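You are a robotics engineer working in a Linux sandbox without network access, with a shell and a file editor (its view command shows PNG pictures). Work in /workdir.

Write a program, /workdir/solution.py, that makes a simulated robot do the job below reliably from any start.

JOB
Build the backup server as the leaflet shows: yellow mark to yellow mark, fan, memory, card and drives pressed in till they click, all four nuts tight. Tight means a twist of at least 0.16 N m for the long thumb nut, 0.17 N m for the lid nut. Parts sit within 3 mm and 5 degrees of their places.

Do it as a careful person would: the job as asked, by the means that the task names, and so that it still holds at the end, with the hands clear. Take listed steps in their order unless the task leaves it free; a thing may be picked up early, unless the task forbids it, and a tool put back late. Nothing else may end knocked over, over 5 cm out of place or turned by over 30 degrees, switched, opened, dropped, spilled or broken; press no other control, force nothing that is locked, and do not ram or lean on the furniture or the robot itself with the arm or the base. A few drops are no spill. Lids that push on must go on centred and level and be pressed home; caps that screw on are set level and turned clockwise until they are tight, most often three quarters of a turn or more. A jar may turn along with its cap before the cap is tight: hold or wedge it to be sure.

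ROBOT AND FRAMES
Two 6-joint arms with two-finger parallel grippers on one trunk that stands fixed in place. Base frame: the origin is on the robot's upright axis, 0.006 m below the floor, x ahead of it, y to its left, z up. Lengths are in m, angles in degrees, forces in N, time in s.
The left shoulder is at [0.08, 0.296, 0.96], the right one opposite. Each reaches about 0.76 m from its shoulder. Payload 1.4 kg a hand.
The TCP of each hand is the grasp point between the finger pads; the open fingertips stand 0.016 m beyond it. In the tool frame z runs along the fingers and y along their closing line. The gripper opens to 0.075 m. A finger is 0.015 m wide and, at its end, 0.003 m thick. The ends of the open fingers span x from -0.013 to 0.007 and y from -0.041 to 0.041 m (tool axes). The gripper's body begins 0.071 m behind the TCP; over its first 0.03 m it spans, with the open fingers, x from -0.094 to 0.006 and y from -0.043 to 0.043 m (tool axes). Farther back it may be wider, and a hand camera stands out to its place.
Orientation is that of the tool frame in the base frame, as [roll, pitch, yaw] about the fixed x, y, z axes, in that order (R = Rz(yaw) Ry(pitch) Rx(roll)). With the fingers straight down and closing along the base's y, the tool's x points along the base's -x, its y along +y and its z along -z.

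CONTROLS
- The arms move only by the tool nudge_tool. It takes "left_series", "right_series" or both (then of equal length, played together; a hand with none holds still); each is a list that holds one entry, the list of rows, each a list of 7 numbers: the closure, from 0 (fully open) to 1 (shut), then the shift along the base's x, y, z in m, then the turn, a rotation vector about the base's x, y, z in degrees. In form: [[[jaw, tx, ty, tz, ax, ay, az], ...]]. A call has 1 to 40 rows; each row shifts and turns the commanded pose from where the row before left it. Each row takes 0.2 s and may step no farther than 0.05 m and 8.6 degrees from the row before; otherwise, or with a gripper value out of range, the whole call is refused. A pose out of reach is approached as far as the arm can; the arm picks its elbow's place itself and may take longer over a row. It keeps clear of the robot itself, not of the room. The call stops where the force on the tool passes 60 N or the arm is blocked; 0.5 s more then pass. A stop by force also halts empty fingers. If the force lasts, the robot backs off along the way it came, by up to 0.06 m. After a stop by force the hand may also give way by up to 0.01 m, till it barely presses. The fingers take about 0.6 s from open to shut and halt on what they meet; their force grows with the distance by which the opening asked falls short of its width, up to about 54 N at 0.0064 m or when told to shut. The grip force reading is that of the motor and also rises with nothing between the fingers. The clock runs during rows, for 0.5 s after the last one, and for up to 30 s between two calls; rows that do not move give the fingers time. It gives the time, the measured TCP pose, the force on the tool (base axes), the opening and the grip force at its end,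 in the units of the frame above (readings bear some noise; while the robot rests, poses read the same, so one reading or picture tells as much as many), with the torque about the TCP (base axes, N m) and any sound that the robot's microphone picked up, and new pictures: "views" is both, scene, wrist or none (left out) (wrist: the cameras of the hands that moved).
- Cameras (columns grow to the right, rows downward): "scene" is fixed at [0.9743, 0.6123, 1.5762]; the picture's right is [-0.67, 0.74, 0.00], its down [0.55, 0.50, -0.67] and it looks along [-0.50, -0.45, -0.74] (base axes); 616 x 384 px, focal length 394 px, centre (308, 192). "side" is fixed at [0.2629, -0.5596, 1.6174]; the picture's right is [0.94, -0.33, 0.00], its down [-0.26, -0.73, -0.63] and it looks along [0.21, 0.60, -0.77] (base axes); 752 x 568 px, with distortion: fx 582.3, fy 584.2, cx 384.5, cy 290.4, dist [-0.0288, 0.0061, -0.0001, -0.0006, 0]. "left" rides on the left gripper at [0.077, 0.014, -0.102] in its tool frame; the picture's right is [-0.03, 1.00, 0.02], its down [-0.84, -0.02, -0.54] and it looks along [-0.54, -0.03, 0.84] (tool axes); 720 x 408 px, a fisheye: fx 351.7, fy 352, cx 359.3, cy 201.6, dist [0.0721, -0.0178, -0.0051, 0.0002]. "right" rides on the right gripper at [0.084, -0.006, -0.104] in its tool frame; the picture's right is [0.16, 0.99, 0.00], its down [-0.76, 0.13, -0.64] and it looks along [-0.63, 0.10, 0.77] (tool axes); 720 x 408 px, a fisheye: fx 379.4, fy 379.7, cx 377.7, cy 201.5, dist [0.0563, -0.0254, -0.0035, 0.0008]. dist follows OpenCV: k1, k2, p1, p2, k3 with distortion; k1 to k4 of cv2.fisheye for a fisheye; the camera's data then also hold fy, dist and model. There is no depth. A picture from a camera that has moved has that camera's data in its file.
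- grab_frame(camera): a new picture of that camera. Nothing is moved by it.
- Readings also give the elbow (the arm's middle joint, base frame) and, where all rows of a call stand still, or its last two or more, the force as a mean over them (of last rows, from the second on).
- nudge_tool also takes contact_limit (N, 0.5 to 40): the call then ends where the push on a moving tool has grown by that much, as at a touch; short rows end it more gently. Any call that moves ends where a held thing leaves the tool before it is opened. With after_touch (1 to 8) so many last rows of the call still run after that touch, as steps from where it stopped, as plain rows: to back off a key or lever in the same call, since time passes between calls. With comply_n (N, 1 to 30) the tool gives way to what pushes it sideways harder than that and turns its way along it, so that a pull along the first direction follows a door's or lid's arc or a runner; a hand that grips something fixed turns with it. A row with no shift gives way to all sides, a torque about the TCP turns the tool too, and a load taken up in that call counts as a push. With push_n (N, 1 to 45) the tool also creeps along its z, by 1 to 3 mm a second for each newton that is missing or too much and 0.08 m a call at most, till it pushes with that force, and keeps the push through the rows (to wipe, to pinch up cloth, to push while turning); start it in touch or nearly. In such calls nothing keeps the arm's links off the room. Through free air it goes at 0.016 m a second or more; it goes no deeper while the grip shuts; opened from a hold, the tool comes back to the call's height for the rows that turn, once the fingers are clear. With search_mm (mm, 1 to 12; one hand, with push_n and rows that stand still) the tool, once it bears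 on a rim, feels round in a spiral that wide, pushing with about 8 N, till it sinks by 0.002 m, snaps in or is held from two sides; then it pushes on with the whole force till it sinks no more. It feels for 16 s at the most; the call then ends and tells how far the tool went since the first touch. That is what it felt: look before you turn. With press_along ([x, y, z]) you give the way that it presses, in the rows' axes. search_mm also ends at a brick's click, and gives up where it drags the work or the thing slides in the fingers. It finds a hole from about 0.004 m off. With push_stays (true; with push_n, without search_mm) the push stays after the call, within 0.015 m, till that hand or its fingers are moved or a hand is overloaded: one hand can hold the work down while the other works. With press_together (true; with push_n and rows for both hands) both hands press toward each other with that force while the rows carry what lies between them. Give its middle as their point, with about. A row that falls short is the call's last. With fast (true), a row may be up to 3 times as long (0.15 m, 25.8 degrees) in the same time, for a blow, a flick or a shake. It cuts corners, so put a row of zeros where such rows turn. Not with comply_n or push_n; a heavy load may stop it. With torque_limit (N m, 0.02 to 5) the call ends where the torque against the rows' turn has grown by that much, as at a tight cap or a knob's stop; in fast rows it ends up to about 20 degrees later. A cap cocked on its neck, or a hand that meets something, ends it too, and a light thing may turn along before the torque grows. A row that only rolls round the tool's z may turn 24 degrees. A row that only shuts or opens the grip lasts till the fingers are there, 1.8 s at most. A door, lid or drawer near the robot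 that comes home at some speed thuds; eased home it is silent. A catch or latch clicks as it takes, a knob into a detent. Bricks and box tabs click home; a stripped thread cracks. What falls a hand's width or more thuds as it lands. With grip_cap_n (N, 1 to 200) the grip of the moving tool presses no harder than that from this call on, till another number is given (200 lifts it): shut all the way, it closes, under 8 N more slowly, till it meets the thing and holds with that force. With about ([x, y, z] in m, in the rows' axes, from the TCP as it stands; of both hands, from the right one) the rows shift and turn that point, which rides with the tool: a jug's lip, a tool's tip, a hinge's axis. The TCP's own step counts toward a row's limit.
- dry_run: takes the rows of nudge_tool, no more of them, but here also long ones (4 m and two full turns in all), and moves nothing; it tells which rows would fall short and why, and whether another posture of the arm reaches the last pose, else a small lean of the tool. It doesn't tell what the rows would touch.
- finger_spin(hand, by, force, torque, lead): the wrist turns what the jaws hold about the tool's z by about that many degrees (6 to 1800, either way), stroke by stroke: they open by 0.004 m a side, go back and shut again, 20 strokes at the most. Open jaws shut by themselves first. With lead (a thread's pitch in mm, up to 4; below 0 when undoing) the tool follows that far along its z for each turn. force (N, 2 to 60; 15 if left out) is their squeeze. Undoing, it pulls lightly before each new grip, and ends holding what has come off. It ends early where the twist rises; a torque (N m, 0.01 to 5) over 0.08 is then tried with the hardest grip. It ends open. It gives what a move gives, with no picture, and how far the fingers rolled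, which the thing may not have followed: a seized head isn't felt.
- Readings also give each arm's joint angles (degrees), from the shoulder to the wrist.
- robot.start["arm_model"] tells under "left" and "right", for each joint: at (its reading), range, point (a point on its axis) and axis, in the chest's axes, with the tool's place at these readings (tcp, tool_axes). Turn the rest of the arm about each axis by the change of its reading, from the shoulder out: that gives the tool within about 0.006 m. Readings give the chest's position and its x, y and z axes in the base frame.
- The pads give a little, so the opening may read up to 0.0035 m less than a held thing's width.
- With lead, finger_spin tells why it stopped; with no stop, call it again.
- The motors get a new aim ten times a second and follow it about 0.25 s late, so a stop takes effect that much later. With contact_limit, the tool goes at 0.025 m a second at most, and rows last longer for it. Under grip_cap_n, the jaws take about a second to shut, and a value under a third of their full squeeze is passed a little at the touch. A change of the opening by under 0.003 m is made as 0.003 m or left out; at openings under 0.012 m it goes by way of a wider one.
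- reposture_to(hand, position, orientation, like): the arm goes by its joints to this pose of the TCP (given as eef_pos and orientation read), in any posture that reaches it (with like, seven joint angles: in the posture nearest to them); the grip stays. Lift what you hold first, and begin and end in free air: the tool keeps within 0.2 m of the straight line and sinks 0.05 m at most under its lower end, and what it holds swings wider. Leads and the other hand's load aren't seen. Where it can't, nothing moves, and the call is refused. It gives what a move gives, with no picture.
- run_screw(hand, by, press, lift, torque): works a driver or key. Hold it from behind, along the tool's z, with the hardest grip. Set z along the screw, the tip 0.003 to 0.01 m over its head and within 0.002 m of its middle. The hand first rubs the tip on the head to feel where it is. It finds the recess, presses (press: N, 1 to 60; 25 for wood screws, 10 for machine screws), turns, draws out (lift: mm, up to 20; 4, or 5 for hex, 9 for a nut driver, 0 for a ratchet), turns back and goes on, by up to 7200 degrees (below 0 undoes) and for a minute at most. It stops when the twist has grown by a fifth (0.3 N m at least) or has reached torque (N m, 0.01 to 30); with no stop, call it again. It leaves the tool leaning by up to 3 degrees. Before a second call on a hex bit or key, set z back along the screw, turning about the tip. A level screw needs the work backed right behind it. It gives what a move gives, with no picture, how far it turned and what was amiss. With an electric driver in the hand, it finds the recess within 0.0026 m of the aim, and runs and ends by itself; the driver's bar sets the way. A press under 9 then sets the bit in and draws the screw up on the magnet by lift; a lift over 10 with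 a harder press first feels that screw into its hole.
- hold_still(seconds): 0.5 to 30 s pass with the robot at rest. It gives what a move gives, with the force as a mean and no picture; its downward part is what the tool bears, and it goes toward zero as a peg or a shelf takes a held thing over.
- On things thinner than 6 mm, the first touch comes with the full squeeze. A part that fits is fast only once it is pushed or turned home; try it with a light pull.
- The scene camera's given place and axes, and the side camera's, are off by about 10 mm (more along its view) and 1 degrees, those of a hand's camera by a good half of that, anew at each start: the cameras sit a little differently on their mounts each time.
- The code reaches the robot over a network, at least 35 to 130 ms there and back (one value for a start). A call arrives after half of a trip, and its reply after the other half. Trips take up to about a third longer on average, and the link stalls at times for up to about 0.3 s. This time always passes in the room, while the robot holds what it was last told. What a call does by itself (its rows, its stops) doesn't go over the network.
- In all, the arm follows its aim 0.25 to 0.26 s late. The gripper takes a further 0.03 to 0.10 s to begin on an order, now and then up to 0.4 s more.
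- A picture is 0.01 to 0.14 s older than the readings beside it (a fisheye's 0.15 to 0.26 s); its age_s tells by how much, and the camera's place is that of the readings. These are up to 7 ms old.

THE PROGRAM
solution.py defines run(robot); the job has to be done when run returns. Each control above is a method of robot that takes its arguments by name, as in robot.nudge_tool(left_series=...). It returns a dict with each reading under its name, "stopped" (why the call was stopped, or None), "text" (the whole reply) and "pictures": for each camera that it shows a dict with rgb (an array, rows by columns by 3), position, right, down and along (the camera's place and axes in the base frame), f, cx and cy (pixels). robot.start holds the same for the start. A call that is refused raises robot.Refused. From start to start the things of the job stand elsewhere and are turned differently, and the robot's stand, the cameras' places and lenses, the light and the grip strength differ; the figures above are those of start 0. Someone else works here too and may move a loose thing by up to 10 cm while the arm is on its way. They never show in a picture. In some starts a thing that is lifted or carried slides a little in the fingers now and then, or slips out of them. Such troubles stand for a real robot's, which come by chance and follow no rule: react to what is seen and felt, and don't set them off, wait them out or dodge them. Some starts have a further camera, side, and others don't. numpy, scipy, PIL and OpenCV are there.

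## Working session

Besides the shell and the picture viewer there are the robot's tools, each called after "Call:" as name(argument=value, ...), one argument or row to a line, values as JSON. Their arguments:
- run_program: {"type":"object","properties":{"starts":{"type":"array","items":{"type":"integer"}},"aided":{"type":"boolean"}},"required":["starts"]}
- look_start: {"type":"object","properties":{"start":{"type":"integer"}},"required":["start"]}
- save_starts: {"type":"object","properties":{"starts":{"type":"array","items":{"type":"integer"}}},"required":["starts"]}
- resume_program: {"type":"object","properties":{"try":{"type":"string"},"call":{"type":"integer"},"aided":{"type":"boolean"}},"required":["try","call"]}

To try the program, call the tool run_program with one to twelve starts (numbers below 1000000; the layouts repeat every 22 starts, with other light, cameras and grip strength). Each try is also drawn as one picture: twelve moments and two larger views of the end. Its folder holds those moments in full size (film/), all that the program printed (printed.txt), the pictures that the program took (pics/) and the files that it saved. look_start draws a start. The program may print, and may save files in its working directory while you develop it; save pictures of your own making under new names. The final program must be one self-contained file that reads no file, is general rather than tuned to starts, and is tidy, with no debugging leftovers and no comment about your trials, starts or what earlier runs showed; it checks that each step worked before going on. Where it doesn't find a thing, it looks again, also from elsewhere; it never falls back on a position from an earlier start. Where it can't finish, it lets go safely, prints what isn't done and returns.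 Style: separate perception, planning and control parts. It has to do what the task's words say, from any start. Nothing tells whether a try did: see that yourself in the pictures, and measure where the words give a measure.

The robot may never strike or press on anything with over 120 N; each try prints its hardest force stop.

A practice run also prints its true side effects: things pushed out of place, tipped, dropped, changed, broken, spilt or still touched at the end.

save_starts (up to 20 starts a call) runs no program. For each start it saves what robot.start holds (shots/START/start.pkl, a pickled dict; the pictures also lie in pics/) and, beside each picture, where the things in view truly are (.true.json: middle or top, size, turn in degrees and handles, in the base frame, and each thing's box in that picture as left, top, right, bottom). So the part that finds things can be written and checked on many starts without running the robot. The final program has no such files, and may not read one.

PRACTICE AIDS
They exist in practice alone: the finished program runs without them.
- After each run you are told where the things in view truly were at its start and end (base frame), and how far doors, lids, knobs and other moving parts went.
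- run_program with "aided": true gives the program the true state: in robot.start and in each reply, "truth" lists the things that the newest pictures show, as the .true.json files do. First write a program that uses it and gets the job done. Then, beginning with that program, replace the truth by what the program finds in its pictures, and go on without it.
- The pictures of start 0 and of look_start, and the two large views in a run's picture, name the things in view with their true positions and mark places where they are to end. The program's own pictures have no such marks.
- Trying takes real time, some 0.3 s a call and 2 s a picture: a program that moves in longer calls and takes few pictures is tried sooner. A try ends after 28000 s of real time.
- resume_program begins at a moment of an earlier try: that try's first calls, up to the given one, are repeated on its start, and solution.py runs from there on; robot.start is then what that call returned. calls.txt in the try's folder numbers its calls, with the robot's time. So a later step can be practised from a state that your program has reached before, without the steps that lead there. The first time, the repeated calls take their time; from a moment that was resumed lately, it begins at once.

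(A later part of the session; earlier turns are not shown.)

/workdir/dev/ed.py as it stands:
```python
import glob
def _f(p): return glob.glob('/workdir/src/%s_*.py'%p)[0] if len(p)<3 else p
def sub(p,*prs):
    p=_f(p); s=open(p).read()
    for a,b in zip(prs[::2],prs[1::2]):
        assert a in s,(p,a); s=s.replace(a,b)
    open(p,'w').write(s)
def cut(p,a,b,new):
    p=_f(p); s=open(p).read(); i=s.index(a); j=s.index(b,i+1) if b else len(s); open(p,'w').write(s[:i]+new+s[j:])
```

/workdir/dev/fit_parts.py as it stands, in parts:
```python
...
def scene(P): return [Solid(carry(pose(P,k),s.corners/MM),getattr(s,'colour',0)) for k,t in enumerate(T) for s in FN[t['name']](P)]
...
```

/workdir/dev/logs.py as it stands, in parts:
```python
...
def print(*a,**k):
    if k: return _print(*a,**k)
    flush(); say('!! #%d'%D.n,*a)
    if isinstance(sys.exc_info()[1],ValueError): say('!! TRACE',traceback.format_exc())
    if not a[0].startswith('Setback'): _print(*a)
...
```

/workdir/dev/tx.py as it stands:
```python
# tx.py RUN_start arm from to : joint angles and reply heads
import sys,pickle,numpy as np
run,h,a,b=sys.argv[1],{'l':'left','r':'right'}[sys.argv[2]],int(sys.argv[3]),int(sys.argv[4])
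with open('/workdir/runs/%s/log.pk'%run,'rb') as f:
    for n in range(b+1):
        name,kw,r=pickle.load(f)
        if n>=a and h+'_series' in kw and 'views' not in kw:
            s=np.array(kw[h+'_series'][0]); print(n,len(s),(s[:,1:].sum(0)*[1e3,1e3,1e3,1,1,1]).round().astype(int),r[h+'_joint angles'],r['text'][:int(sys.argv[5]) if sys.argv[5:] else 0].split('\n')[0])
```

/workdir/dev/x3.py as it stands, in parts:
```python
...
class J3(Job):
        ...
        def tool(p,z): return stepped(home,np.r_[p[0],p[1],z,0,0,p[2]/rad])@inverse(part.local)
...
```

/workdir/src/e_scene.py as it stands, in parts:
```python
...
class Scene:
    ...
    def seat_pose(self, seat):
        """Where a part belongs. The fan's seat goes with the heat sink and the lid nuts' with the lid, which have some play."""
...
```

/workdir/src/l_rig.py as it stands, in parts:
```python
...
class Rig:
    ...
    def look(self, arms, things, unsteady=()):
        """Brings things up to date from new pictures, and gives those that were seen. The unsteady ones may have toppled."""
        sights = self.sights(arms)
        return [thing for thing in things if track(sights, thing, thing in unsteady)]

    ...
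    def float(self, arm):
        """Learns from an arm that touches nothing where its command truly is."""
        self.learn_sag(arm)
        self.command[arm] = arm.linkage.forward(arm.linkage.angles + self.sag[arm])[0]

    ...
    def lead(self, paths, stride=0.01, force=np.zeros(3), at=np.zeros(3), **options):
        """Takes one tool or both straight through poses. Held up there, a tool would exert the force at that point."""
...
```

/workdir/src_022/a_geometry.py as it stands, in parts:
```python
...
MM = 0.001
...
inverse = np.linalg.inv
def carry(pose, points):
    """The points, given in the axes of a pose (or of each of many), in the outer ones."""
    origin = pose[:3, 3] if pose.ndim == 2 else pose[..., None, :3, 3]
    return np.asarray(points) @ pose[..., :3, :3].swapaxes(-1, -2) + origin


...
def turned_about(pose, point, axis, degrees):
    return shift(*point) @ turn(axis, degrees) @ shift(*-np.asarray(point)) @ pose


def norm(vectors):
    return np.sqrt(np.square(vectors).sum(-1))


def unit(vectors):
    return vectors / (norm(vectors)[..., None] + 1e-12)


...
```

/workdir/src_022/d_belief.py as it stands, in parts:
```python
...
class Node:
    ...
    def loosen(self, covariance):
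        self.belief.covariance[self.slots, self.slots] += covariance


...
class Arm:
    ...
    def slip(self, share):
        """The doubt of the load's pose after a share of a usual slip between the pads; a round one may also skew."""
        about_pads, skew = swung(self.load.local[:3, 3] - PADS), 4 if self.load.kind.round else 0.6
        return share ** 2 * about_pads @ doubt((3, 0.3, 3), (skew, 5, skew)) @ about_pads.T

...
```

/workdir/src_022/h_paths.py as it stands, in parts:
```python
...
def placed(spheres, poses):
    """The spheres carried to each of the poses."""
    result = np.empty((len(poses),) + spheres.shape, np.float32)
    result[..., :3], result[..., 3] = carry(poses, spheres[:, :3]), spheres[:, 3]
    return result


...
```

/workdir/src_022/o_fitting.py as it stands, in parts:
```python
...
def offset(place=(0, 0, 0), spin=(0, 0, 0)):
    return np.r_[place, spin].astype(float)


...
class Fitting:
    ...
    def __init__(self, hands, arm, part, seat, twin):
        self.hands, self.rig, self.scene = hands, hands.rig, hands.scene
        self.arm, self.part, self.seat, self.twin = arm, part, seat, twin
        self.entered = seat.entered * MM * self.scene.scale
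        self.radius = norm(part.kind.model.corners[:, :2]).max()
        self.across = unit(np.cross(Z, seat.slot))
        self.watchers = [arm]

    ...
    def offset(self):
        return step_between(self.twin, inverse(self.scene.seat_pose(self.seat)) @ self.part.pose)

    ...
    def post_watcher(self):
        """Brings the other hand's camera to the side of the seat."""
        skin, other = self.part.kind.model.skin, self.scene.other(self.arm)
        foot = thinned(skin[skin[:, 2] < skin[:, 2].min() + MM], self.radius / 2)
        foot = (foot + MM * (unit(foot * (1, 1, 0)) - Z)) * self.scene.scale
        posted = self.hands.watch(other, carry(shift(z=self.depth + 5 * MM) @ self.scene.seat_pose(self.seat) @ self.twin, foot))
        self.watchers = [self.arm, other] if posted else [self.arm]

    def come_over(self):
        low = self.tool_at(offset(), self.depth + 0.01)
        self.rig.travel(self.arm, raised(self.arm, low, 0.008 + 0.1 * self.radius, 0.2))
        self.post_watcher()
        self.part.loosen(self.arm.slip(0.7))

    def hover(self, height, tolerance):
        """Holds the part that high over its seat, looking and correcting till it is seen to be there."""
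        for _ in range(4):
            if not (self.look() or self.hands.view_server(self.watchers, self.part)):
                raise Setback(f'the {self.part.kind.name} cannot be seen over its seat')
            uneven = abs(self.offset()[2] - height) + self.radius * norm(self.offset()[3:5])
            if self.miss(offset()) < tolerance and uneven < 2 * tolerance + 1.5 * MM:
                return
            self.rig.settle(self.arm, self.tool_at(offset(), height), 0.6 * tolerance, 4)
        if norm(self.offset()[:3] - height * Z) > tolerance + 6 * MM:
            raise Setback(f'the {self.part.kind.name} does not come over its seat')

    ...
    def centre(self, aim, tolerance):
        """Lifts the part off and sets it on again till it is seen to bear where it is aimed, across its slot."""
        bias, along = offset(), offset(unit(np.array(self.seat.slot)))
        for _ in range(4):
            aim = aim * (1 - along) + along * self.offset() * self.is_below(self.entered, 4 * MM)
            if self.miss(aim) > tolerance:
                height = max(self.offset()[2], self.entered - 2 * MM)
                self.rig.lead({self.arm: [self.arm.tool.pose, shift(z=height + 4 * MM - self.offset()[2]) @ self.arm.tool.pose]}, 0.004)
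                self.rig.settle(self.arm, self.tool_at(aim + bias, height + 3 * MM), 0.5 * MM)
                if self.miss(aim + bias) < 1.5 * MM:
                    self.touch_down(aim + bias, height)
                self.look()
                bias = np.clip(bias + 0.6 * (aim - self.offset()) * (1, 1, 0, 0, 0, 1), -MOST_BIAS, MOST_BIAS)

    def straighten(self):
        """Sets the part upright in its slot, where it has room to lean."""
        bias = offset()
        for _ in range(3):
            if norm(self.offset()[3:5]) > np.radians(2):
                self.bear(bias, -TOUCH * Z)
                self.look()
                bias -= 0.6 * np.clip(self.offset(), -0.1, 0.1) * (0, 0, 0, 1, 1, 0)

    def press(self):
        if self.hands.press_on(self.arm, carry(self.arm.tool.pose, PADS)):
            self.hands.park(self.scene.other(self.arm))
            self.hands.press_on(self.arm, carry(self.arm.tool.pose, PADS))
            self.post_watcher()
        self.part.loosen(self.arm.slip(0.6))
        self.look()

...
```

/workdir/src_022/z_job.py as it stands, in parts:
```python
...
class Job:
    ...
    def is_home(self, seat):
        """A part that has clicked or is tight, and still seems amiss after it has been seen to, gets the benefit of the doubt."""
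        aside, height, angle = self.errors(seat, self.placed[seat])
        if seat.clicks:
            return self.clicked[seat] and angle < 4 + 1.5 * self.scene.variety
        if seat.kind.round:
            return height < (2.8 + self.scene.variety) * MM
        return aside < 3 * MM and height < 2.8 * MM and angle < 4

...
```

```bash
cd /workdir/dev && sed -n '273,326p;420,472p' ../runs/022_start162/say.txt | sed 's/  */ /g; s/\[ /[/g; s/ \]/]/g' | grep -v 'checkpoint' | cut -c1-190
```

```text
* STEP 6 memory module
* pick #567 modul r(lean 0 off 0 wedge 0) slant 1
 #570 look r:board 1.00/78 d0.9 r:modul 0.90/206 d1.1
 #574 look r:modul 0.90/213 d2.4
 miss [-0.3 -0.1 0. 0.2 -0. 0.]
 width 5.9/6.8 51.1
 lift 0 30
 #579 look r:modul 0.78/108 d5.4
 in hand [-3.4 1.6 1.4 -0.4 -0.2 -0.]
* hand over #579 l(lean 110 off 48 wedge 0)
 vantage True el 23 d 0.25 apart 86 cpu 0.1
 #582 look l:modul 0.85/319 d8.1 r:modul 0.90/95 d1.8
 #584 look r:modul 0.90/96 d0.5 l:modul 0.71/273 d1.7
 #586 look l:frame 0.77/61 d1.0 l:modul 0.59/224 d1.1
 #591 look l:modul 0.59/228 d0.9
 miss [0.3 0.8 0.2 -0.1 0.2 0.3]
 width 5.9/6.8 50.9
 #602 look l:modul 0.65/313 d3.0
 in hand [-1.5 -0.3 2.7 0.3 -1.9 -0.]
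* hand over #602 r(lean 20 off 22 wedge 0)
 vantage True el 22 d 0.24 apart 106 cpu 0.1
 #605 look r:modul 0.99/231 d3.2 l:modul 0.62/247 d1.0
 #607 look r:modul 0.91/245 d1.6 l:modul 0.60/246 d0.2
 #609 look r:frame 0.90/66 d0.2 r:modul 0.73/187 d0.7
 #612 look r:modul 0.86/192 d1.0
 miss [-0.2 -0.5 -0.1 0.1 0.1 0.]
 width 5.9/6.8 50.7
 #619 look r:modul 0.91/130 d1.6
 in hand [0. -0.2 1. 0.4 0.2 0.4]
 vantage True el 35 d 0.33 apart 103 cpu 0.3
 #622 look l:frame 0.76/207 d0.9 r:frame 0.66/138 d1.9 l:sink 0.90/153 d0.2 r:sink 0.73/115 d0.5 l:modul 0.95/214 d1.5 r:modul 0.84/135 d0.8
 was [0.8 -3.8 30.3] est [-0.5 -4.4 32.2 -0.7 -0.1 -0.9] true [-0.7 -3.5 31.7 -1. 0.]
 #624 look l:frame 0.74/183 d0.5 r:frame 0.67/140 d0.4 l:sink 0.92/149 d0.3 r:sink 0.85/114 d0.5 l:modul 0.88/168 d0.5 r:modul 0.79/135 d0.6
 was [-0.2 0.5 18.4] est [-0.4 0.9 18.7 0.5 0.4 0.3] true [-0.4 1.3 19.2 0. 1.]
 #625 look l:frame 0.76/176 d0.5 r:frame 0.62/140 d0.1 l:sink 0.92/148 d0.2 r:sink 0.82/113 d0.4 l:modul 0.83/162 d0.2 r:modul 0.79/135 d0.3
 was [-0.4 0.9 18.7] est [-0.4 0.9 18.7 0.5 0.4 0.3] true [-0.4 1.3 19.2 0. 1.]
 #630 look l:frame 0.76/173 d0.5 r:frame 0.65/142 d0.8 l:sink 0.91/148 d0.5 r:sink 0.88/115 d0.4 l:modul 0.93/201 d0.3 r:modul 0.85/137 d0.4
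 was [-0.6 1. 10.7] est [-1.2 0.5 11. -0. 0.4 -0.3] true [-1.4 1.3 11.5 -1. 0.]
 #635 look l:frame 0.78/173 d0.4 r:frame 0.59/141 d1.0 l:sink 0.93/147 d0.3 r:sink 0.85/113 d0.3 l:modul 0.91/202 d0.1 r:modul 0.82/136 d0.5
 was [1. 0.4 13.7] est [0.5 0. 14.3 0. -0.1 0.1] true [0.5 0.3 14.3 0. 1.]
 strokes 5 z 7.9 7.5 6.2 5.8 5.6
 #642 look l:frame 0.74/173 d0.5 r:frame 0.68/134 d1.9 l:sink 0.89/152 d0.1 r:sink 0.89/108 d0.3 l:modul 0.93/190 d0.4 r:modul 0.81/133 d0.4
 was [-0.4 -0.6 5.6] est [0.1 -0.4 7. -0.4 0.1 -0.] true [0.5 0.3 7.6 0. 0.]
 press -12.0 [-0.8 0.6 -1.2 0.1 0.3 0.1] [6.4 1.5 12.]
 press -22.0 [-1.7 -0.2 -5.6 -0.1 0.6 0.1] [-0.2 -1.9 21.4]
 #645 nudge_tool None | heard: snap
 press -32.0 [-6.4 -3. -18.1 -0.8 1.8 0.2] [1.2 -1.1 28.5]
 pressed #646 True 
 #647 look l:frame 0.75/179 d0.2 r:frame 0.64/137 d2.0 l:sink 0.92/151 d0.5 r:sink 0.86/105 d0.7 l:modul 0.98/120 d0.5 r:modul 0.77/126 d0.3
 was [1.8 1.1 -0.4] est [0.5 0.1 0.2 -0.2 -0.3 -0.1] true [0.5 0.3 0.9 0. 0.]
 #652 look l:frame 0.80/185 d0.5 r:frame 0.61/156 d0.6 l:sink 0.87/153 d0.1 r:sink 0.74/122 d0.3 l:modul 0.98/171 d0.5 r:modul 0.81/185 d0.2
* => modul est 0.1 0.3 0.5 true [0.5 0.3 0.9 0. 0.] click True
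* STEP 5 memory module
 #806 nudge_tool None | left hand out of reach, approached as far as the arm can: row 6 (row 6: the arm would meet the robot's body; short by 0.019 m and 4.0 degrees)
 vantage True el 35 d 0.40 apart 22 cpu 0.8
 #808 look l:frame 0.60/149 d0.9 l:sink 0.91/54 d1.1 l:modul 0.90/165 d0.8
* => modul est 0.4 0.2 1.1 true [-0. -0.1 0.9 0. 0.] click True
* STEP 6 memory module
 vantage True el 35 d 0.40 apart 43 cpu 0.7
 #810 look l:frame 0.68/136 d0.7 l:sink 1.00/29 d1.8 l:modul 0.79/183 d5.3
* => modul est 4.8 0.8 8.8 true [0.4 -0.7 0.9 0. 0.] click True
 #813 look l:frame 0.73/125 d1.5 l:modul 0.86/243 d1.8
 #817 look l:modul 0.83/135 d3.6
 miss [0.3 0.2 0.1 0.1 -0. -0.]
 width 5.9/6.8 51.0
 vantage True el 50 d 0.33 apart 81 cpu 0.3
 #823 look r:frame 0.71/239 d0.5 l:frame 0.69/125 d1.1 r:sink 0.88/131 d0.7 l:sink 0.85/111 d1.2 l:modul 0.77/120 d10.6
 was [0.4 -0.2 0.9] est [-7.6 2.5 -0.9 2.9 -4. -0.8] true [0.4 -0.7 0.9 0. 0.]
 strokes 1 z 0.0
 #825 look l:frame 0.77/126 d1.5 r:frame 0.67/229 d0.2 r:sink 0.80/137 d0.3 l:sink 0.84/104 d0.2 l:modul 0.77/160 d2.0
 was [-7.3 2.3 0.] est [-6.8 3.1 2.2 0.9 -3.6 -0.9] true [0.5 0.3 2.8 0. 4.]
 strokes 1 z 2.3
 #827 look l:frame 0.76/108 d0.5 r:frame 0.74/223 d0.1 r:sink 0.84/138 d0.2 l:sink 0.73/88 d0.2 l:modul 0.77/134 d3.8 r:modul 0.63/91 d6.8
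 was [-8.5 3.1 2.3] est [0.5 2.9 4.7 -0.8 -0.9 -0.5] true [0.5 1.2 2.8 0. 6.]
 press -12.0 [-1.2 0.3 -1.9 -0.1 0.2 -0.1] [4.5 -5.5 13.5]
 pressed #829 True 
 #830 look l:frame 0.76/109 d0.5 r:frame 0.68/231 d0.2 r:sink 0.81/138 d0.1 l:sink 0.81/88 d0.3 l:modul 0.61/139 d1.2 r:modul 0.65/91 d1.4
 was [0. 3. 4.6] est [1.4 2.7 5.3 -1.1 -1.8 -0.6] true [0.5 1.2 2.8 0. 6.]
 strokes 1 z 4.9
 #832 look r:frame 0.73/229 d0.2 l:frame 0.72/107 d0.4 r:sink 0.83/137 d0.2 l:sink 0.77/89 d0.2 l:modul 0.60/138 d0.3 r:modul 0.57/91 d0.7
 was [1.1 3.2 4.9] est [1.3 2.7 5.6 -0.8 -2. -0.7] true [0.5 1.2 2.8 0. 6.]
 strokes 1 z 5.6
 #834 look l:frame 0.78/113 d0.3 r:frame 0.69/231 d0.2 r:sink 0.81/137 d0.0 l:sink 0.86/85 d0.2 r:modul 0.71/68 d1.3 l:modul 0.56/134 d0.6
 was [1.1 2.8 5.6] est [0.8 2.8 5. -0.2 -0.9 -0.7] true [0.5 1.2 2.8 0. 6.]
 #838 look l:frame 0.74/98 d0.6 r:frame 0.71/246 d0.3 r:sink 0.84/137 d0.1 l:sink 0.80/109 d1.0 r:modul 0.90/147 d1.4 l:modul 0.77/166 d1.1
* => modul est 0.2 1.7 5.6 true [0.5 1.2 2.8 0. 5.] click True
!! #838 Setback: the memory module is not home yet.
 #843 look l:frame 0.71/127 d0.4 l:modul 0.84/217 d2.9
 #848 look l:modul 0.74/234 d6.2
 miss [-0.9 0.7 1.4 -0.3 -0.5 0.]
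 width 5.9/6.8 51.0
 vantage True el 36 d 0.41 apart 92 cpu 0.3
 #856 look l:frame 0.72/156 d1.1 r:frame 0.66/228 d1.4 l:sink 0.83/113 d0.9 r:sink 0.90/86 d2.0 l:modul 0.83/167 d3.4
 was [-4.4 1.4 1.2] est [-4.4 3.3 2. 7. -3.4 -0.7] true [0.4 -0.7 2.8 0. 3.]
 strokes 1 z 3.3
 #858 look l:frame 0.65/129 d2.3 r:frame 0.65/222 d0.2 l:sink 0.80/111 d0.3 r:sink 0.87/85 d1.8 l:modul 0.79/173 d3.5 r:modul 0.68/77 d3.5
 was [-5.3 -0.9 3.3] est [-0.3 3.1 3.4 0.3 0.1 -0.3] true [0.5 1.2 2.8 0. 6.]
 press -12.0 [-0.8 -0.2 -1.7 0.3 0.8 -0.] [-4.6 3.4 12.4]
 pressed #860 True 
 #861 look r:frame 0.67/217 d0.2 l:frame 0.63/151 d1.5 r:sink 0.89/86 d2.0 l:sink 0.81/107 d0.6 l:modul 0.87/170 d1.5 r:modul 0.60/76 d3.4
 was [-2.3 3.9 3.7] est [0.2 3.5 2.4 1. 0.3 -0.3] true [0.5 1.2 2.8 0. 5.]
 #865 look l:frame 0.74/169 d1.0 r:frame 0.67/226 d0.2 r:sink 0.90/86 d2.2 l:sink 0.77/113 d1.1 l:modul 0.95/246 d4.9
* => modul est 4.6 0.4 1.4 true [0.5 1.2 2.8 0. 4.] click True
```

```bash
cd /workdir/runs && grep -H '=> \(modul\|card\)' 01[5-9]*/say.txt 02*/say.txt | sed 's/  */ /g; s/\[ /[/g; s/ \]/]/g; s/_start/:/; s/.say.txt:. =>//' | python3 -c "
import sys,re
n=0
for l in sys.stdin:
    m=re.search(r'est (\S+) (\S+) (\S+) true \[(.*)\] click (\w+)',l)
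    if not m: continue
    t=[float(x) for x in m[4].split()]; n+=1
    if t[-1]>1.5 or t[2]>2.0 or float(m[3])>3 or m[5]!='True': print(l.strip())
print(n)"; grep -n 'heard' 022_start162/say.txt | cut -c1-100; sed -n '/^824\b/,/^827\b/p' 022_start162/calls.txt | cut -c1-200 | head
```

```text
017:70 modul est 1.0 -1.8 1.1 true [0.2 0.9 7. 0. 180.] click False
017:70 modul est 1.7 -1.8 0.7 true [0.1 -1.1 7. 0. 180.] click False
017:70 modul est 3.0 -0.7 0.3 true [0.1 -2.1 7. 0. 180.] click False
017:70 modul est 3.7 -2.1 0.5 true [-0.6 3.9 7. 0. 180.] click False
017:74 card est 4.4 -4.5 10.3 true [-4. 1.1 0.4 0. 11.] click True
017:74 card est 0.2 0.4 4.6 true [-1. 0. 1.4 -1. 4.] click True
017:81 modul est 0.3 0.4 1.6 true [-0. -0.1 1.8 0. 2.] click True
017:81 card est 0.3 0.6 1.4 true [0.7 -0.8 1.2 1. 3.] click True
017:87 modul est 0.2 -0.1 0.4 true [-0.1 0.1 2.2 0. 1.] click True
017:87 modul est 1.2 0.2 3.7 true [0.2 0.4 1.2 0. 1.] click True
017:87 modul est 0.2 0.3 0.5 true [-0.1 0.1 2.2 0. 1.] click True
017:87 modul est 1.3 0.1 3.6 true [-0.7 0.4 1.2 0. 1.] click True
018:100 modul est 0.0 0.5 0.9 true [-1. -0.6 1. 1. 2.] click True
018:100 modul est 1.4 0.4 0.3 true [-0.5 0.7 1. 0. 3.] click True
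018:100 modul est 0.1 0.4 0.9 true [0.1 -0.3 1. 0. 2.] click True
018:100 modul est 1.5 0.5 0.2 true [-0.2 0.6 1. 0. 3.] click True
018:104 card est 0.1 0.2 1.3 true [0.5 0.7 1.4 0. 2.] click True
018:88 modul est 0.5 0.3 2.8 true [-1.1 -1.1 1.1 0. 2.] click True
018:88 modul est 0.4 0.4 2.7 true [-0.4 -0.8 1.1 0. 2.] click True
018:88 card est 0.3 0.7 10.8 true [-5. -0.6 0.8 0. 11.] click True
018:91 modul est 0.7 2.9 1.0 true [0.6 -0.1 3.5 -1. 2.] click False
018:97 modul est 0.4 0.0 1.1 true [-0.7 -0.2 2.2 1. 0.] click True
018:97 modul est 0.3 0.1 0.9 true [0.6 -0.3 2.2 0. 1.] click True
018:97 modul est 0.4 0.2 1.1 true [0.4 0.2 2.2 0. 0.] click True
018:97 modul est 0.3 -0.1 0.8 true [-0.4 0.1 2.2 0. 1.] click True
018:98 modul est 0.3 0.1 0.1 true [0.5 -1. 2.4 0. 0.] click True
018:98 modul est 0.2 0.4 0.2 true [1.1 -0.9 2.4 0. 0.] click True
018:98 card est 0.1 0.5 0.8 true [0.7 -1.5 2.1 0. 1.] click True
018:98 modul est 0.3 0.2 0.6 true [0.2 -0.1 2.4 0. 0.] click True
018:98 modul est 0.2 0.4 0.1 true [-0.4 -0. 2.4 0. 0.] click True
018:98 card est 0.0 0.6 1.0 true [-0.1 -0.5 2.1 0. 1.] click True
019:112 modul est 0.2 0.3 3.9 true [-0.7 0.6 1.4 1. 1.] click True
019:114 card est 0.5 0.6 2.7 true [0.8 0.2 1.9 0. 3.] click True
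019:117 card est 0.3 0.5 3.5 true [337.1 84.8 10.1 -91. 2.] click True
019:117 card est 0.3 0.3 3.6 true [337.1 84.8 10.1 -91. 2.] click True
019:118 modul est 0.1 -0.2 8.6 true [-0.1 -2.1 0.9 0. 9.] click True
019:118 modul est 2.2 0.6 6.6 true [-0.1 -1.1 0.9 0. 2.] click True
019:118 modul est 1.3 0.8 4.3 true [-0.1 -1.1 0.9 0. 2.] click True
019:118 modul est 2.0 0.7 4.6 true [1. -0.2 0.9 0. 0.] click True
019:118 modul est 0.2 0.3 4.8 true [1.1 1.7 0.9 0. 5.] click True
019:125 modul est 0.5 0.2 1.6 true [-0. -0.1 1.8 -1. 2.] click True
019:125 modul est 0.1 0.3 2.8 true [-0. -0.1 1.8 -1. 3.] click True
019:128 modul est 1.3 0.4 3.4 true [0.1 0.3 1.9 0. 1.] click True
019:131 modul est 2.9 -0.0 4.9 true [0.8 1. 1.2 0. 1.] click True
020:134 modul est 4.1 -0.0 0.8 true [-0.4 1. 1.4 0. 6.] click True
020:134 modul est 0.3 0.2 7.4 true [1.1 2.1 1.4 0. 9.] click True
020:134 modul est 0.3 0.4 0.8 true [0.9 0.8 1.4 0. 2.] click True
020:152 card est 0.8 0.8 2.9 true [-1.6 0.1 1.7 0. 3.] click True
020:152 card est 0.3 0.6 3.0 true [-1.6 0.1 1.7 0. 3.] click True
020:153 modul est 0.2 0.8 1.7 true [-0. 0.4 1.2 0. 2.] click True
020:153 modul est 0.1 0.1 1.5 true [-0. 0.4 1.2 0. 2.] click True
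022:157 modul est 0.8 0.1 0.9 true [-0.4 -0.9 1.4 0. 2.] click True
022:157 modul est 0.1 0.2 3.6 true [-0.4 -0.9 1.4 0. 4.] click True
022:160 modul est 2.9 0.7 5.7 true [-1. 0.1 1.2 0. 0.] click True
022:162 modul est 4.8 0.8 8.8 true [0.4 -0.7 0.9 0. 0.] click True
022:162 modul est 0.2 1.7 5.6 true [0.5 1.2 2.8 0. 5.] click True
022:162 modul est 4.6 0.4 1.4 true [0.5 1.2 2.8 0. 4.] click True
022:163 modul est 1.2 0.1 2.9 true [0.2 -0.4 2.2 0. 0.] click True
022:163 modul est 0.2 0.2 0.6 true [-0.4 0.3 2.2 0. 0.] click True
022:163 modul est 0.5 0.3 0.7 true [0.2 -0.4 2.2 0. 0.] click True
022:163 modul est 0.1 0.1 0.4 true [-0.4 0.3 2.2 0. 0.] click True
200
229:   #515 nudge_tool None | heard: snap
266:   #560 nudge_tool stopped in row 4 (right hand): the force on the tool passed its limit at 60 N
319:   #645 nudge_tool None | heard: snap
351:   #689 nudge_tool None | heard: snap
385:   #748 nudge_tool None | heard: snap
414:   #799 nudge_tool None | heard: snap
586:   #1096 nudge_tool None | heard: thud
824 1424.6 s nudge_tool
825 1425.4 s nudge_tool
826 1428.2 s nudge_tool
827 1429.0 s nudge_tool
```

```bash
cd /workdir/dev && python rd.py 022_start158 r 802 817 | cut -c1-200; grep -n "def seat_pose" -B3 -A22 ../src/*.py | cut -d- -f3- | cut -c1-170 | head -60; grep -n "def turned_about" -A4 ../src/a_geometry.py; grep -n "^SEATS\|^Seat\|^SLOTS\|^BAYS" -A3 ../src/b_models.py | cut -c1-200
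```

```text
803 [6.7 2.3 9.5] [483.   53.8 837. ] [1.1, 1.2, -0.3] [-0.05, -0.02, -0.02] 5.7
804 [ -4.   -3.1 -12.7] [480.1  50.9 825.3] [-2.8, -1.8, 0.3] [-0.01, -0.01, -0.02] 5.7
805 [-1.4 -1.3 -2.7] [475.7  46.6 814.6] [-9.2, -7.8, -0.3] [-0.02, -0.11, 0.01] 5.7
806 [1.3 1.1 5.9] [478.8  49.2 822.8] [6.5, 5.4, -2.7] [-0.09, 0.08, -0.04] 5.7
808 [3.5 3.8 8.2] [482.4  54.4 836.1] [2.2, 2.0, -2.3] [-0.05, 0.06, 0.06] 5.7
809 [-1.8 -2.4 -9.3] [479.7  49.6 822.7] [-7.0, -4.6, -0.2] [-0.01, -0.11, -0.02] 5.7
810 [0.3 0.3 1.7] [481.4  51.4 827.8] [-1.3, -1.2, 0.6] [0.02, -0.06, -0.01] 5.7
811 [-1.9 -1.6 -4.6] [479.   49.6 821.6] [-4.3, -3.6, 1.8] [0.01, -0.11, 0.0] 5.7
813 [ 4.3  6.  10.2] [484.9  53.9 832.3] [-0.8, -1.0, 1.0] [0.0, 0.02, 0.02] 5.7
814 [-2.5 -0.7 -3.8] [480.7  52.2 822.1] [4.3, 3.1, -1.9] [-0.01, 0.07, -0.01] 5.7
815 [0.2 1.  5.5] [480.7  53.6 828.2] [-5.9, -5.0, -0.5] [0.07, -0.09, 0.05] 5.7
816 [ 0.9 -2.1 -1.8] [483.5  52.8 833.6] [-4.7, -4.6, 1.2] [0.05, -0.06, -0.02] 5.7
        things = self.frame, self.board, self.lid_board, self.lid
        return [thing for thing in things if thing.parent in (self.table, self.frame) and norm(thing.middle - point) < 0.25]

../src/e_scene.py:97:    def seat_pose(self, seat):
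        """Where a part belongs. The fan's seat goes with the heat sink and the lid nuts' with the lid, which have some play."""
        place, base = np.array(seat.place) * MM * self.scale, {FAN: self.sink, LID_NUT: self.lid}.get(seat.kind)
        if base is None or base.parent is not self.frame:
            return self.frame.pose @ shift(*place)
        place -= np.array(SEATS[self.parts.index(base)].place) * MM * self.scale
        return self.frame.pose @ shift(*base.local[:3, 3]) @ turn(Z, (heading(base.local[:, 0]) + 90) % 180 - 90) @ shift(*place)


class Sight:
    """A picture just taken by an arm's camera, to be compared with the scene."""

    def __init__(self, scene, arm, picture):
        self.scene, self.arm, self.view = scene, arm, View(picture)

    def as_seen(self, bodies):
        to_camera = inverse(self.arm.camera.pose)
        return [body._replace(pose=to_camera @ body.pose) for body in bodies]

    @property
    def hands(self):
        return self.as_seen([arm.body() for arm in self.scene.arms])

78:def turned_about(pose, point, axis, degrees):
79-    return shift(*point) @ turn(axis, degrees) @ shift(*-np.asarray(point)) @ pose
80-
81-
82-def norm(vectors):
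141:Seat = namedtuple('Seat', 'kind place depth entered clicks slot', defaults=[False, (0, 0, 0)])
142:SEATS = [Seat(PROCESSOR, (-20, 0, 18), 2.5, 5),
143-         Seat(SINK, (-20, 0, 22.4), 14.5, 10),
144-         *(Seat(THUMB_NUT, (-20 + a * 44, 0, 26.5), 11, 8.3) for a in SIDES),
145-         Seat(FAN, (-20, 0, 43.4), 4, 2.8, True),
```

```bash
cd /workdir/dev && grep -n "def strain" -A22 ../src/h_paths.py | cut -c1-190; grep -n "^JOINT_\|^BACKLASH" ../src/*.py; python tx.py 022_start158 803 816 2>&1 | cut -c1-200 | head -20
```

```text
109:def strain(arm, poses, reserve=0.5):
110-    """A cost that grows near the joints' limits; it is infinite where less than the reserve is left."""
111-    angles = arm.linkage.angles_for(poses)
112-    slack = np.minimum(angles - JOINT_LOW, JOINT_HIGH - angles) / (2, 3, 3, 2, 3, 3)
113-    stretch = 1 - np.cos(np.radians(np.maximum(angles[..., 2], 0) / 2)) / np.cos(np.radians(JOINT_LOW[2] / 2))
114-    slack[..., 2] = np.minimum(slack[..., 2], stretch * (UPPER_ARM + FOREARM) / (5 * MM))
115-    return np.where(slack.min(-1) >= reserve, 4 * np.exp(-0.55 * np.maximum(slack, 0)).sum(-1), np.inf)
116-
117-
118-def outward(arm, point):
119-    """The level direction from the arm's root to a point."""
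120-    return unit((point - arm.linkage.root) * (1, 1, 0))
121-
122-
123-def polar_pose(arm, inward, radius, height, tilt=0, lean=0, roll=0):
124-    """A tool pose by its bearing and distance from the arm's root, mirrored for the left arm."""
125-    mirror = -arm.side
126-    place = shift(*arm.linkage.root[:2], height) @ turn(Z, mirror * inward) @ shift(radius)
127-    return place @ turn(Y, -tilt) @ turn(X, mirror * lean) @ turn(Z, mirror * roll) @ turn(Y, 180)
128-
129-
130-def raised(arm, pose, height, reserve=1.0):
131-    """The pose that much higher, tilted or drawn in as little as the arm needs to get there."""
../src/d_belief.py:114:JOINT_LOW = np.array([-69, -60, 8, -74, -88, -117.5])
../src/d_belief.py:115:JOINT_HIGH = np.array([69, 115, 150, 101.5, 88, 117.5])
../src/d_belief.py:116:BACKLASH = np.array([0.12, 0.02, 0.02, 0.035, 0.045, 0.03])
../src/l_rig.py:8:JOINT_STIFFNESS = np.array([1.4, 1.3, 1.5, 0.19, 0.19, 0.19])  # N m for a degree
Traceback (most recent call last):
  File "/workdir/dev/tx.py", line 3, in <module>
    run,h,a,b=sys.argv[1],{'l':'left','r':'right'}[sys.argv[2]],int(sys.argv[3]),int(sys.argv[4])
                          ~~~~~~~~~~~~~~~~~~~~~~~~^^^^^^^^^^^^^
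KeyError: '803'
```

```bash
cd /workdir/dev && python tx.py 022_start158 r 802 817 2>&1 | cut -c1-200 | head -20; cat rd.py; grep -n "class Linkage" -A62 ../src/d_belief.py | cut -c1-170
```

```text
803 2 [ 7  2  9  1 -2  0] [40.8, 74.8, 0.0, 17.2, 74.3, 81.7, -49.5] 
804 2 [ -4  -3 -13  -1   1   0] [40.8, 75.7, 0.0, 17.9, 74.2, 81.7, -49.5] 
805 1 [-1 -1 -3  0  0  0] [40.8, 74.1, 0.0, 23.7, 71.7, 81.7, -49.4] 
806 1 [ 1  1  6  0 -1  0] [40.8, 74.5, 0.0, 21.0, 72.8, 81.8, -49.5] 
808 1 [ 4  4  8  1 -1  0] [41.0, 74.5, 0.0, 18.1, 73.8, 81.7, -49.8] 
809 1 [-2 -2 -9 -1  1  0] [40.7, 74.3, 0.0, 21.4, 72.4, 81.5, -49.9] 
810 1 [0 0 2 0 0 0] [40.7, 75.8, 0.0, 17.3, 74.5, 81.5, -49.8] 
811 1 [-2 -2 -5 -1  1  0] [40.8, 76.0, 0.0, 18.2, 74.3, 81.5, -49.8] 
813 2 [ 4  6 10  1 -2  0] [40.7, 75.9, 0.0, 16.1, 74.3, 81.6, -49.5] 
814 1 [-3 -1 -4 -1  0  0] [41.0, 75.2, 0.0, 19.8, 72.7, 82.1, -49.8] 
815 1 [0 1 6 1 0 0] [41.1, 73.9, 0.0, 20.9, 72.3, 82.0, -49.7] 
816 1 [ 1 -2 -2  0  0  0] [40.8, 74.8, 0.0, 18.0, 73.8, 81.9, -49.8] 
# rd.py RUN_start arm from to : readings
import sys,pickle,numpy as np
run,h,a,b=sys.argv[1],{'l':'left','r':'right'}[sys.argv[2]],int(sys.argv[3]),int(sys.argv[4])
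with open('/workdir/runs/%s/log.pk'%run,'rb') as f:
    n=0; cmd=None
    while n<=b:
        name,kw,r=pickle.load(f)
        if cmd is None: cmd=np.array(r[h+'_eef_pos'])
        if h+'_series' in kw: cmd=cmd+np.array(kw[h+'_series'][0])[:,1:4].sum(0)
        if n>=a and h+'_series' in kw and 'views' not in kw: print(n,(np.array(kw[h+'_series'][0])[:,1:4].sum(0)*1e3).round(1),(np.array(r[h+'_eef_pos'])*1e3).round(1),r[h+'_ft_force'],r[h+'_wrist_torque'],round(r[h+'_grip_width']*1e3,1))
        n+=1
119:class Linkage:
120-    """An arm's joints: the angles that the motors read, and by how much the true ones differ."""
121-
122-    def __init__(self, belief, side):
123-        self.belief = belief
124-        self.root = np.array([0.06, 0.3 * side, 0.9599])
125-        self.tilt = Numbers(belief, [0, -0.8], [0.15, 0.4])
126-        self.offsets = Numbers(belief, [0, 0.8, 0.3, 0, 0, 0], [1.3, 0.8, 0.8, 2.5, 2, 2.5])
127-        self.sag = Numbers(belief, [0, 1, 0.8, 4, 4, 0], [0, 1, 1.5, 1.2, 1.8, 1])
128-        self.angles = self.slack = np.zeros(6)
129-        self.read(self.angles)
130-
131-    def read(self, angles):
132-        self.slack = np.clip(self.slack + self.angles - angles, -BACKLASH, BACKLASH)
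133-        self.angles = angles
134-        self.levers = self.weight_levers(angles)
135-        self.known = None, None
136-
137-    @property
138-    def mount(self):
139-        """How the whole arm is tilted about its root."""
140-        return stepped(shift(*self.root), np.radians([0, 0, 0, *self.tilt.values, 0])) @ shift(*-self.root)
141-
142-    def forward(self, angles, mount=np.eye(4)):
143-        """The tool's pose at these angles (or at each row of them), and each joint's place and axis."""
144-        pose, joints = mount @ shift(*self.root), []
145-        for (link, axis), angle in zip(LINKS, angles.T):
146-            pose = pose @ link @ turn(axis, angle)
147-            joints.append((pose[..., :3, 3], pose[..., :3, :3] @ axis))
148-        return pose @ shift(*FLANGE_TO_TOOL), np.array(joints)
149-
150-    def backward(self, poses):
151-        """The angles for a pose, or for each of many; the elbow's goes below 0 where it is out of reach."""
152-        axes = poses[..., :3, :3]
153-        x, y, z = np.moveaxis(poses[..., :3, 3] - axes @ FLANGE_TO_TOOL - self.root, -1, 0)
154-        swing = np.arctan2(y, x)
155-        outward = np.cos(swing) * axes[..., 0, 2] + np.sin(swing) * axes[..., 1, 2]
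156-        sideways = np.cos(swing)[..., None] * axes[..., 1, :] - np.sin(swing)[..., None] * axes[..., 0, :]
157-        pitch = np.arctan2(outward, axes[..., 2, 2]) % (2 * np.pi)
158-        out, up = np.hypot(x, y) - 0.02 - WRIST * np.sin(pitch), z - WRIST * np.cos(pitch)
159-        cosine = (out ** 2 + up ** 2 - UPPER_ARM ** 2 - FOREARM ** 2) / (2 * UPPER_ARM * FOREARM)
160-        elbow = np.arccos(np.clip(cosine, -1, 1))
161-        shoulder = np.arctan2(out, up) - np.arctan2(FOREARM * np.sin(elbow), UPPER_ARM + FOREARM * np.cos(elbow))
162-        return np.degrees(np.stack([swing, shoulder, elbow - np.maximum(cosine - 1, 0), pitch - shoulder - elbow,
163-                                    -np.arcsin(np.clip(sideways[..., 2], -1, 1)),
164-                                    np.arctan2(sideways[..., 0], sideways[..., 1])], -1))
165-
166-    @staticmethod
167-    def weight_levers(angles):
168-        """The lever (m) of the hand's weight about each joint, less its usual one."""
169-        _, shoulder, elbow, wrist, lean, roll = np.moveaxis(np.radians(angles), -1, 0)
170-        hand = (WRIST + 0.08 * np.cos(lean)) * np.sin(shoulder + elbow + wrist)
171-        forearm = FOREARM * np.sin(shoulder + elbow) + 0.6 * hand
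172-        whole = UPPER_ARM * np.sin(shoulder) + 0.7 * forearm
173-        return np.stack([0 * roll, whole - 0.35, forearm - 0.25, hand, -0.08 * np.sin(lean), 0 * roll], -1)
174-
175-    def angles_for(self, poses):
176-        """The readings at which the tool truly has these poses."""
177-        angles = self.backward(inverse(self.mount) @ poses) - self.offsets.values
178-        return angles - self.sag.values * self.weight_levers(angles)
179-
180-    def truly(self, angles):
181-        """The tool's true pose at these readings, and each joint's place and axis."""
```

```bash
cd /workdir/dev && sed -n 141,160p ../src/b_models.py | cut -c1-170; grep -n "height" ../src/b_models.py | head; grep -n "straighten\|is_home\|errors" logs.py | cut -c1-220; grep -n "def unit" -A3 ../src/a_geometry.py
```

```text
Seat = namedtuple('Seat', 'kind place depth entered clicks slot', defaults=[False, (0, 0, 0)])
SEATS = [Seat(PROCESSOR, (-20, 0, 18), 2.5, 5),
         Seat(SINK, (-20, 0, 22.4), 14.5, 10),
         *(Seat(THUMB_NUT, (-20 + a * 44, 0, 26.5), 11, 8.3) for a in SIDES),
         Seat(FAN, (-20, 0, 43.4), 4, 2.8, True),
         *(Seat(MEMORY, (-20, a * 60, 13.4), 8.6, 7.3, True, (66.5, 0, 0)) for a in SIDES),
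         Seat(CARD, (-103, 0, 13.4), 8.6, 7.3, True, (0, 20, 0)),
         *(Seat(DRIVE, (x, 0, 12), 30, 24, True, (0, 50, 0)) for x in (72, 102)),
         Seat(LID, (0, 0, 96), 13, 3),
         *(Seat(LID_NUT, (a * 120, a * 88, 100), 9.6, 6) for a in SIDES)]
STAGES = COOLING, SLOTS, BAYS, CLOSING = SEATS[:5], SEATS[5:8], SEATS[8:10], SEATS[10:]

FULL_OPENING = 0.075
FINGER_REACH = 16 * MM
PADS, FINGERTIPS = 0.008 * Z, FINGER_REACH * Z
BLADE_CORNERS = np.array([(5.9, 0, 16), (-4.7, 0, 16), (-18.5, 0, 3.7)]) * MM


@lru_cache(maxsize=None)
def hand_model(side, opening):
41:            *base, height = np.ptp(carry(face, self.model.corners), axis=0)
43:            if (face[2, 2] > 0.9 or height < 4 * min(base)) and all(self.apart(way, known) > 1 for known in ways):
101:    for (y, span, gap, height), a, b in pairs(racks, SIDES, SIDES):
103:        solids.append(box((x - 4, x + 4), (y + b * gap, y + b * (gap + 4.3)), (8, 8 + height), WOOD, plain=True))
139:# Where a part belongs in the frame (mm); how far above that it can first touch, and below which height it
73:        if seat in s.placed: say('* => %s est %.1f %.1f %.1f'%(short(p),*np.array(s.errors(seat,p))*(1e3,1e3,1)),'true',true_off(s.scene,p,seat),'click',s.clicked[seat])
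102:@wrap(Job,'is_home')
86:def unit(vectors):
87-    return vectors / (norm(vectors)[..., None] + 1e-12)
88-
89-
```

```bash
cd /workdir/dev && cat > /tmp/e.py <<'EOF'
from ed import *
sub('e', '''

class Sight:''', '''
    def lean(self, part, seat):
        """By how many degrees a part leans about the slot in which it stands, as told by where its top is."""
        top = carry(inverse(self.seat_pose(seat)) @ part.pose, part.kind.model.corners[:, 2].max() * self.scale * Z)
        return np.degrees(np.arctan2(top @ unit(np.cross(seat.slot, Z)), top[2]))


class Sight:''')
cut('o', '''        bias = offset()
        for _ in range(3):
            if norm(self.offset()[3:5]) > np.radians(2):''', '''    def press(self):''', '''        bias = 0.0
        for _ in range(3):
            lean, home = self.scene.lean(self.part, self.seat), self.scene.seat_pose(self.seat)
            if abs(lean) > 2:
                upright = turned_about(self.arm.tool.pose, home[:3, 3], home[:3, :3] @ self.along, -lean - bias)
                self.rig.lead({self.arm: [upright]}, 0.004, -TOUCH * Z, home[:3, 3])
                self.look()
                bias += 0.6 * np.clip(self.scene.lean(self.part, self.seat), -6, 6)

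''')
sub('o', '''        self.across = unit(np.cross(Z, seat.slot))
''', '''        self.along, self.across = unit(np.array([seat.slot, np.cross(Z, seat.slot)]))
''', '''        if norm(self.offset()[:3] - height * Z) > tolerance + 6 * MM:''', '''        if norm((self.offset()[:3] - height * Z) * (1, 1, 0.5)) > tolerance + 6 * MM:''',
'''    def press(self):
        if self.hands''', '''    def press(self):
        had_clicked, self.rig.clicked = self.rig.clicked, False
        if self.hands''', '''            self.post_watcher()
        self.part.loosen(self.arm.slip(0.6))''', '''            self.post_watcher()
        self.rig.clicked |= had_clicked
        self.part.loosen(self.arm.slip(0.6))''')
sub('z', '''            return self.clicked[seat] and angle < 4 + 1.5 * self.scene.variety''', '''            return self.clicked[seat] and abs(self.scene.lean(self.placed[seat], seat)) < 4 + 1.5 * self.scene.variety''')
EOF
PYTHONPATH=. python /tmp/e.py; sed -n 60,112p logs.py | cut -c1-260; grep -n "^def turn" -A8 ../src/a_geometry.py | head -14
```

```text
        t=min((t for t in D.truth if t['name'].endswith(th.kind.name)),key=lambda t:norm(m-t['centre'])); return round(1e3*norm((m-t['centre'])[:2])),round(angle_between(th.pose[:3,2],Z)),t['tilt']
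    except Exception: return 999,0,0
@wrap(Job,'look_round')
def _(s,go):
    go(); E={t:true_err(s.scene,t) if t.found else None for t in s.scene.things}; say('* survey #%d scale %.3f'%(D.n,s.scene.scale),*['%s:%s'%(short(t),e) for t,e in E.items() if not e or e[0]>12 or abs(e[1]-e[2])>9]); checkpoint(s,'survey')
@wrap(Job,'persist')
def _(s,go,step,*a,**k):
    i=step==s.install; n=SEATS.index(a[0]) if i else step.__name__; say('* STEP' if i else '  step',n,a[0].kind.name if i else ''); r=go(); checkpoint(s,'p%s'%n); return r
@wrap(Job,'inspect')
def _(s,go,seat,arms,**k):
    p=s.placed[seat]
    try: go()
    finally:
        if seat in s.placed: say('* => %s est %.1f %.1f %.1f'%(short(p),*np.array(s.errors(seat,p))*(1e3,1e3,1)),'true',true_off(s.scene,p,seat),'click',s.clicked[seat])
@wrap(Hands,'pick')
def _(s,go,hold,part): say('* pick #%d'%D.n,short(part),gs(hold),'slant %.0f'%slant(part.pose@hold.pose)); go(); say('  in hand',sb(inverse(hold.pose),part.local).round(1))
@wrap(Hands,'lift')
def _(s,go,arm,rock):
    z=arm.tool.pose[2,3]; r=go(); say('  lift' if r else '!! STUCK',rock,'%.0f'%((arm.tool.pose[2,3]-z)*1e3)); return r
@wrap(Rig,'shut')
def _(s,go,arm,f):
    if f<2 and arm.load: say('!! REGRIP #%d'%D.n)
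    go()
@wrap(Hands,'rake')
def _(s,go,p):
    a=p.middle; say('* rake #%d'%D.n,short(p)); go(); say('* raked',((p.middle-a)*1e3).round()[:2],true_err(s.scene,p))
@wrap(Hands,'hand_over')
def _(s,go,arm,t): say('* hand over #%d'%D.n,gs(t)); go(); say('  in hand',sb(inverse(t.pose),t.arm.load.local).round(1))
@wrap(Hands,'set_down')
def _(s,go,arm,rest): p=arm.load; go(); say('* set down #%d'%D.n,rest[:3,3],'off',sb(rest,p.pose)[:3].round(),true_err(s.scene,p))
@wrap(Hands,'slide')
def _(s,go,th,way): go(); say('* slid #%d'%D.n,short(th),*[np.r_[p[:2,3],heading(p[:,0])] for p in(way[0],way[-1])],'off',sb(way[-1],th.pose).round()[[0,1,5]])
@wrap(Hands,'press_on')
def _(s,go,*a): r=go(); say('  pressed #%d'%D.n,s.rig.clicked,'hindered'*r); return r
@wrap(Fitting,'come_over')
def _(s,go): go(); checkpoint((D.job,s),'ov%d'%SEATS.index(s.seat))
@wrap(Job,'build')
def _(s,go): D.job=s; go()
FAST=eval(open('/workdir/dev/fast.txt').read())
@wrap(Job,'screw_down')
def _(s,go,seat):
    if SEATS.index(seat) not in FAST: go()
@wrap(Job,'is_home')
def _(s,go,seat): return go() or SEATS.index(seat) in FAST
29:def turn(axis, degrees):
30-    """The turn about a unit axis by an angle, or by each of many."""
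31-    x, y, z = axis
32-    skew = np.array([(0, -z, y, 0), (z, 0, -x, 0), (-y, x, 0, 0), (0, 0, 0, 0)])
33-    angles = np.radians(np.asarray(degrees, float)[..., None, None])
34-    return np.eye(4) + np.sin(angles) * skew + (1 - np.cos(angles)) * (skew @ skew)
35-
36-
37-inverse = np.linalg.inv
--
78:def turned_about(pose, point, axis, degrees):
79-    return shift(*point) @ turn(axis, degrees) @ shift(*-np.asarray(point)) @ pose
80-
81-
```

```bash
cd /workdir/dev && cat > /tmp/e.py <<'EOF'
from ed import *
sub('o', "offset(unit(np.array(self.seat.slot)))", "offset(self.along)")
EOF
PYTHONPATH=. python /tmp/e.py; sed -i "s/'click',s.clicked\[seat\])/'click',s.clicked[seat],'lean %.1f'%s.scene.lean(p,seat))/" logs.py; cat e2.py | head -20; time python t7.py a00 a05 2>&1 | tail -30 | cut -c1-200
```

```text
import sys,glob,os,time; sys.path.insert(0,'/workdir/dev')
os.environ.setdefault('OPENBLAS_NUM_THREADS','1')
from lg import *
cv2.setNumThreads(1)
for _f in sorted(glob.glob('/workdir/src/*.py')): exec(compile(open(_f).read(),_f,'exec'))
np.set_printoptions(precision=2,suppress=True,linewidth=200)
exec(open('/workdir/dev/aid.py').read())
exec(compile(open('/workdir/dev/harness.py').read(),'harness.py','exec'))
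SURV=sorted((int(d.split('start')[1])%22,d.split('/')[-1]) for d in glob.glob('/workdir/runs/00[67]_start*'))
a00 t686 cpu36 r(10,1) dn FRAME 0.42,0.10,-92 |3:r(70,7) LAY r(50,4) c10 |7:l(45,10) c8 BOARD 40,-40,29 |8:l(50,3) c8 |9:r(40,31) c7 back |11:r(20,2) sp135/25
a05 t710 cpu41 FRAME 0.43,0.08,-5 |1:r(42,5)w25 |2:r(50,5) dn r(20,2) |3:r(90,7) LAY r(45,5) c7 BOARD -99,10,0 |7:r(90,33) => l(20,2) |9:r(45,3) c7 back |11:l(20,2) sp120/25
real	0m42.554s
user	1m16.470s
sys	0m0.993s
```

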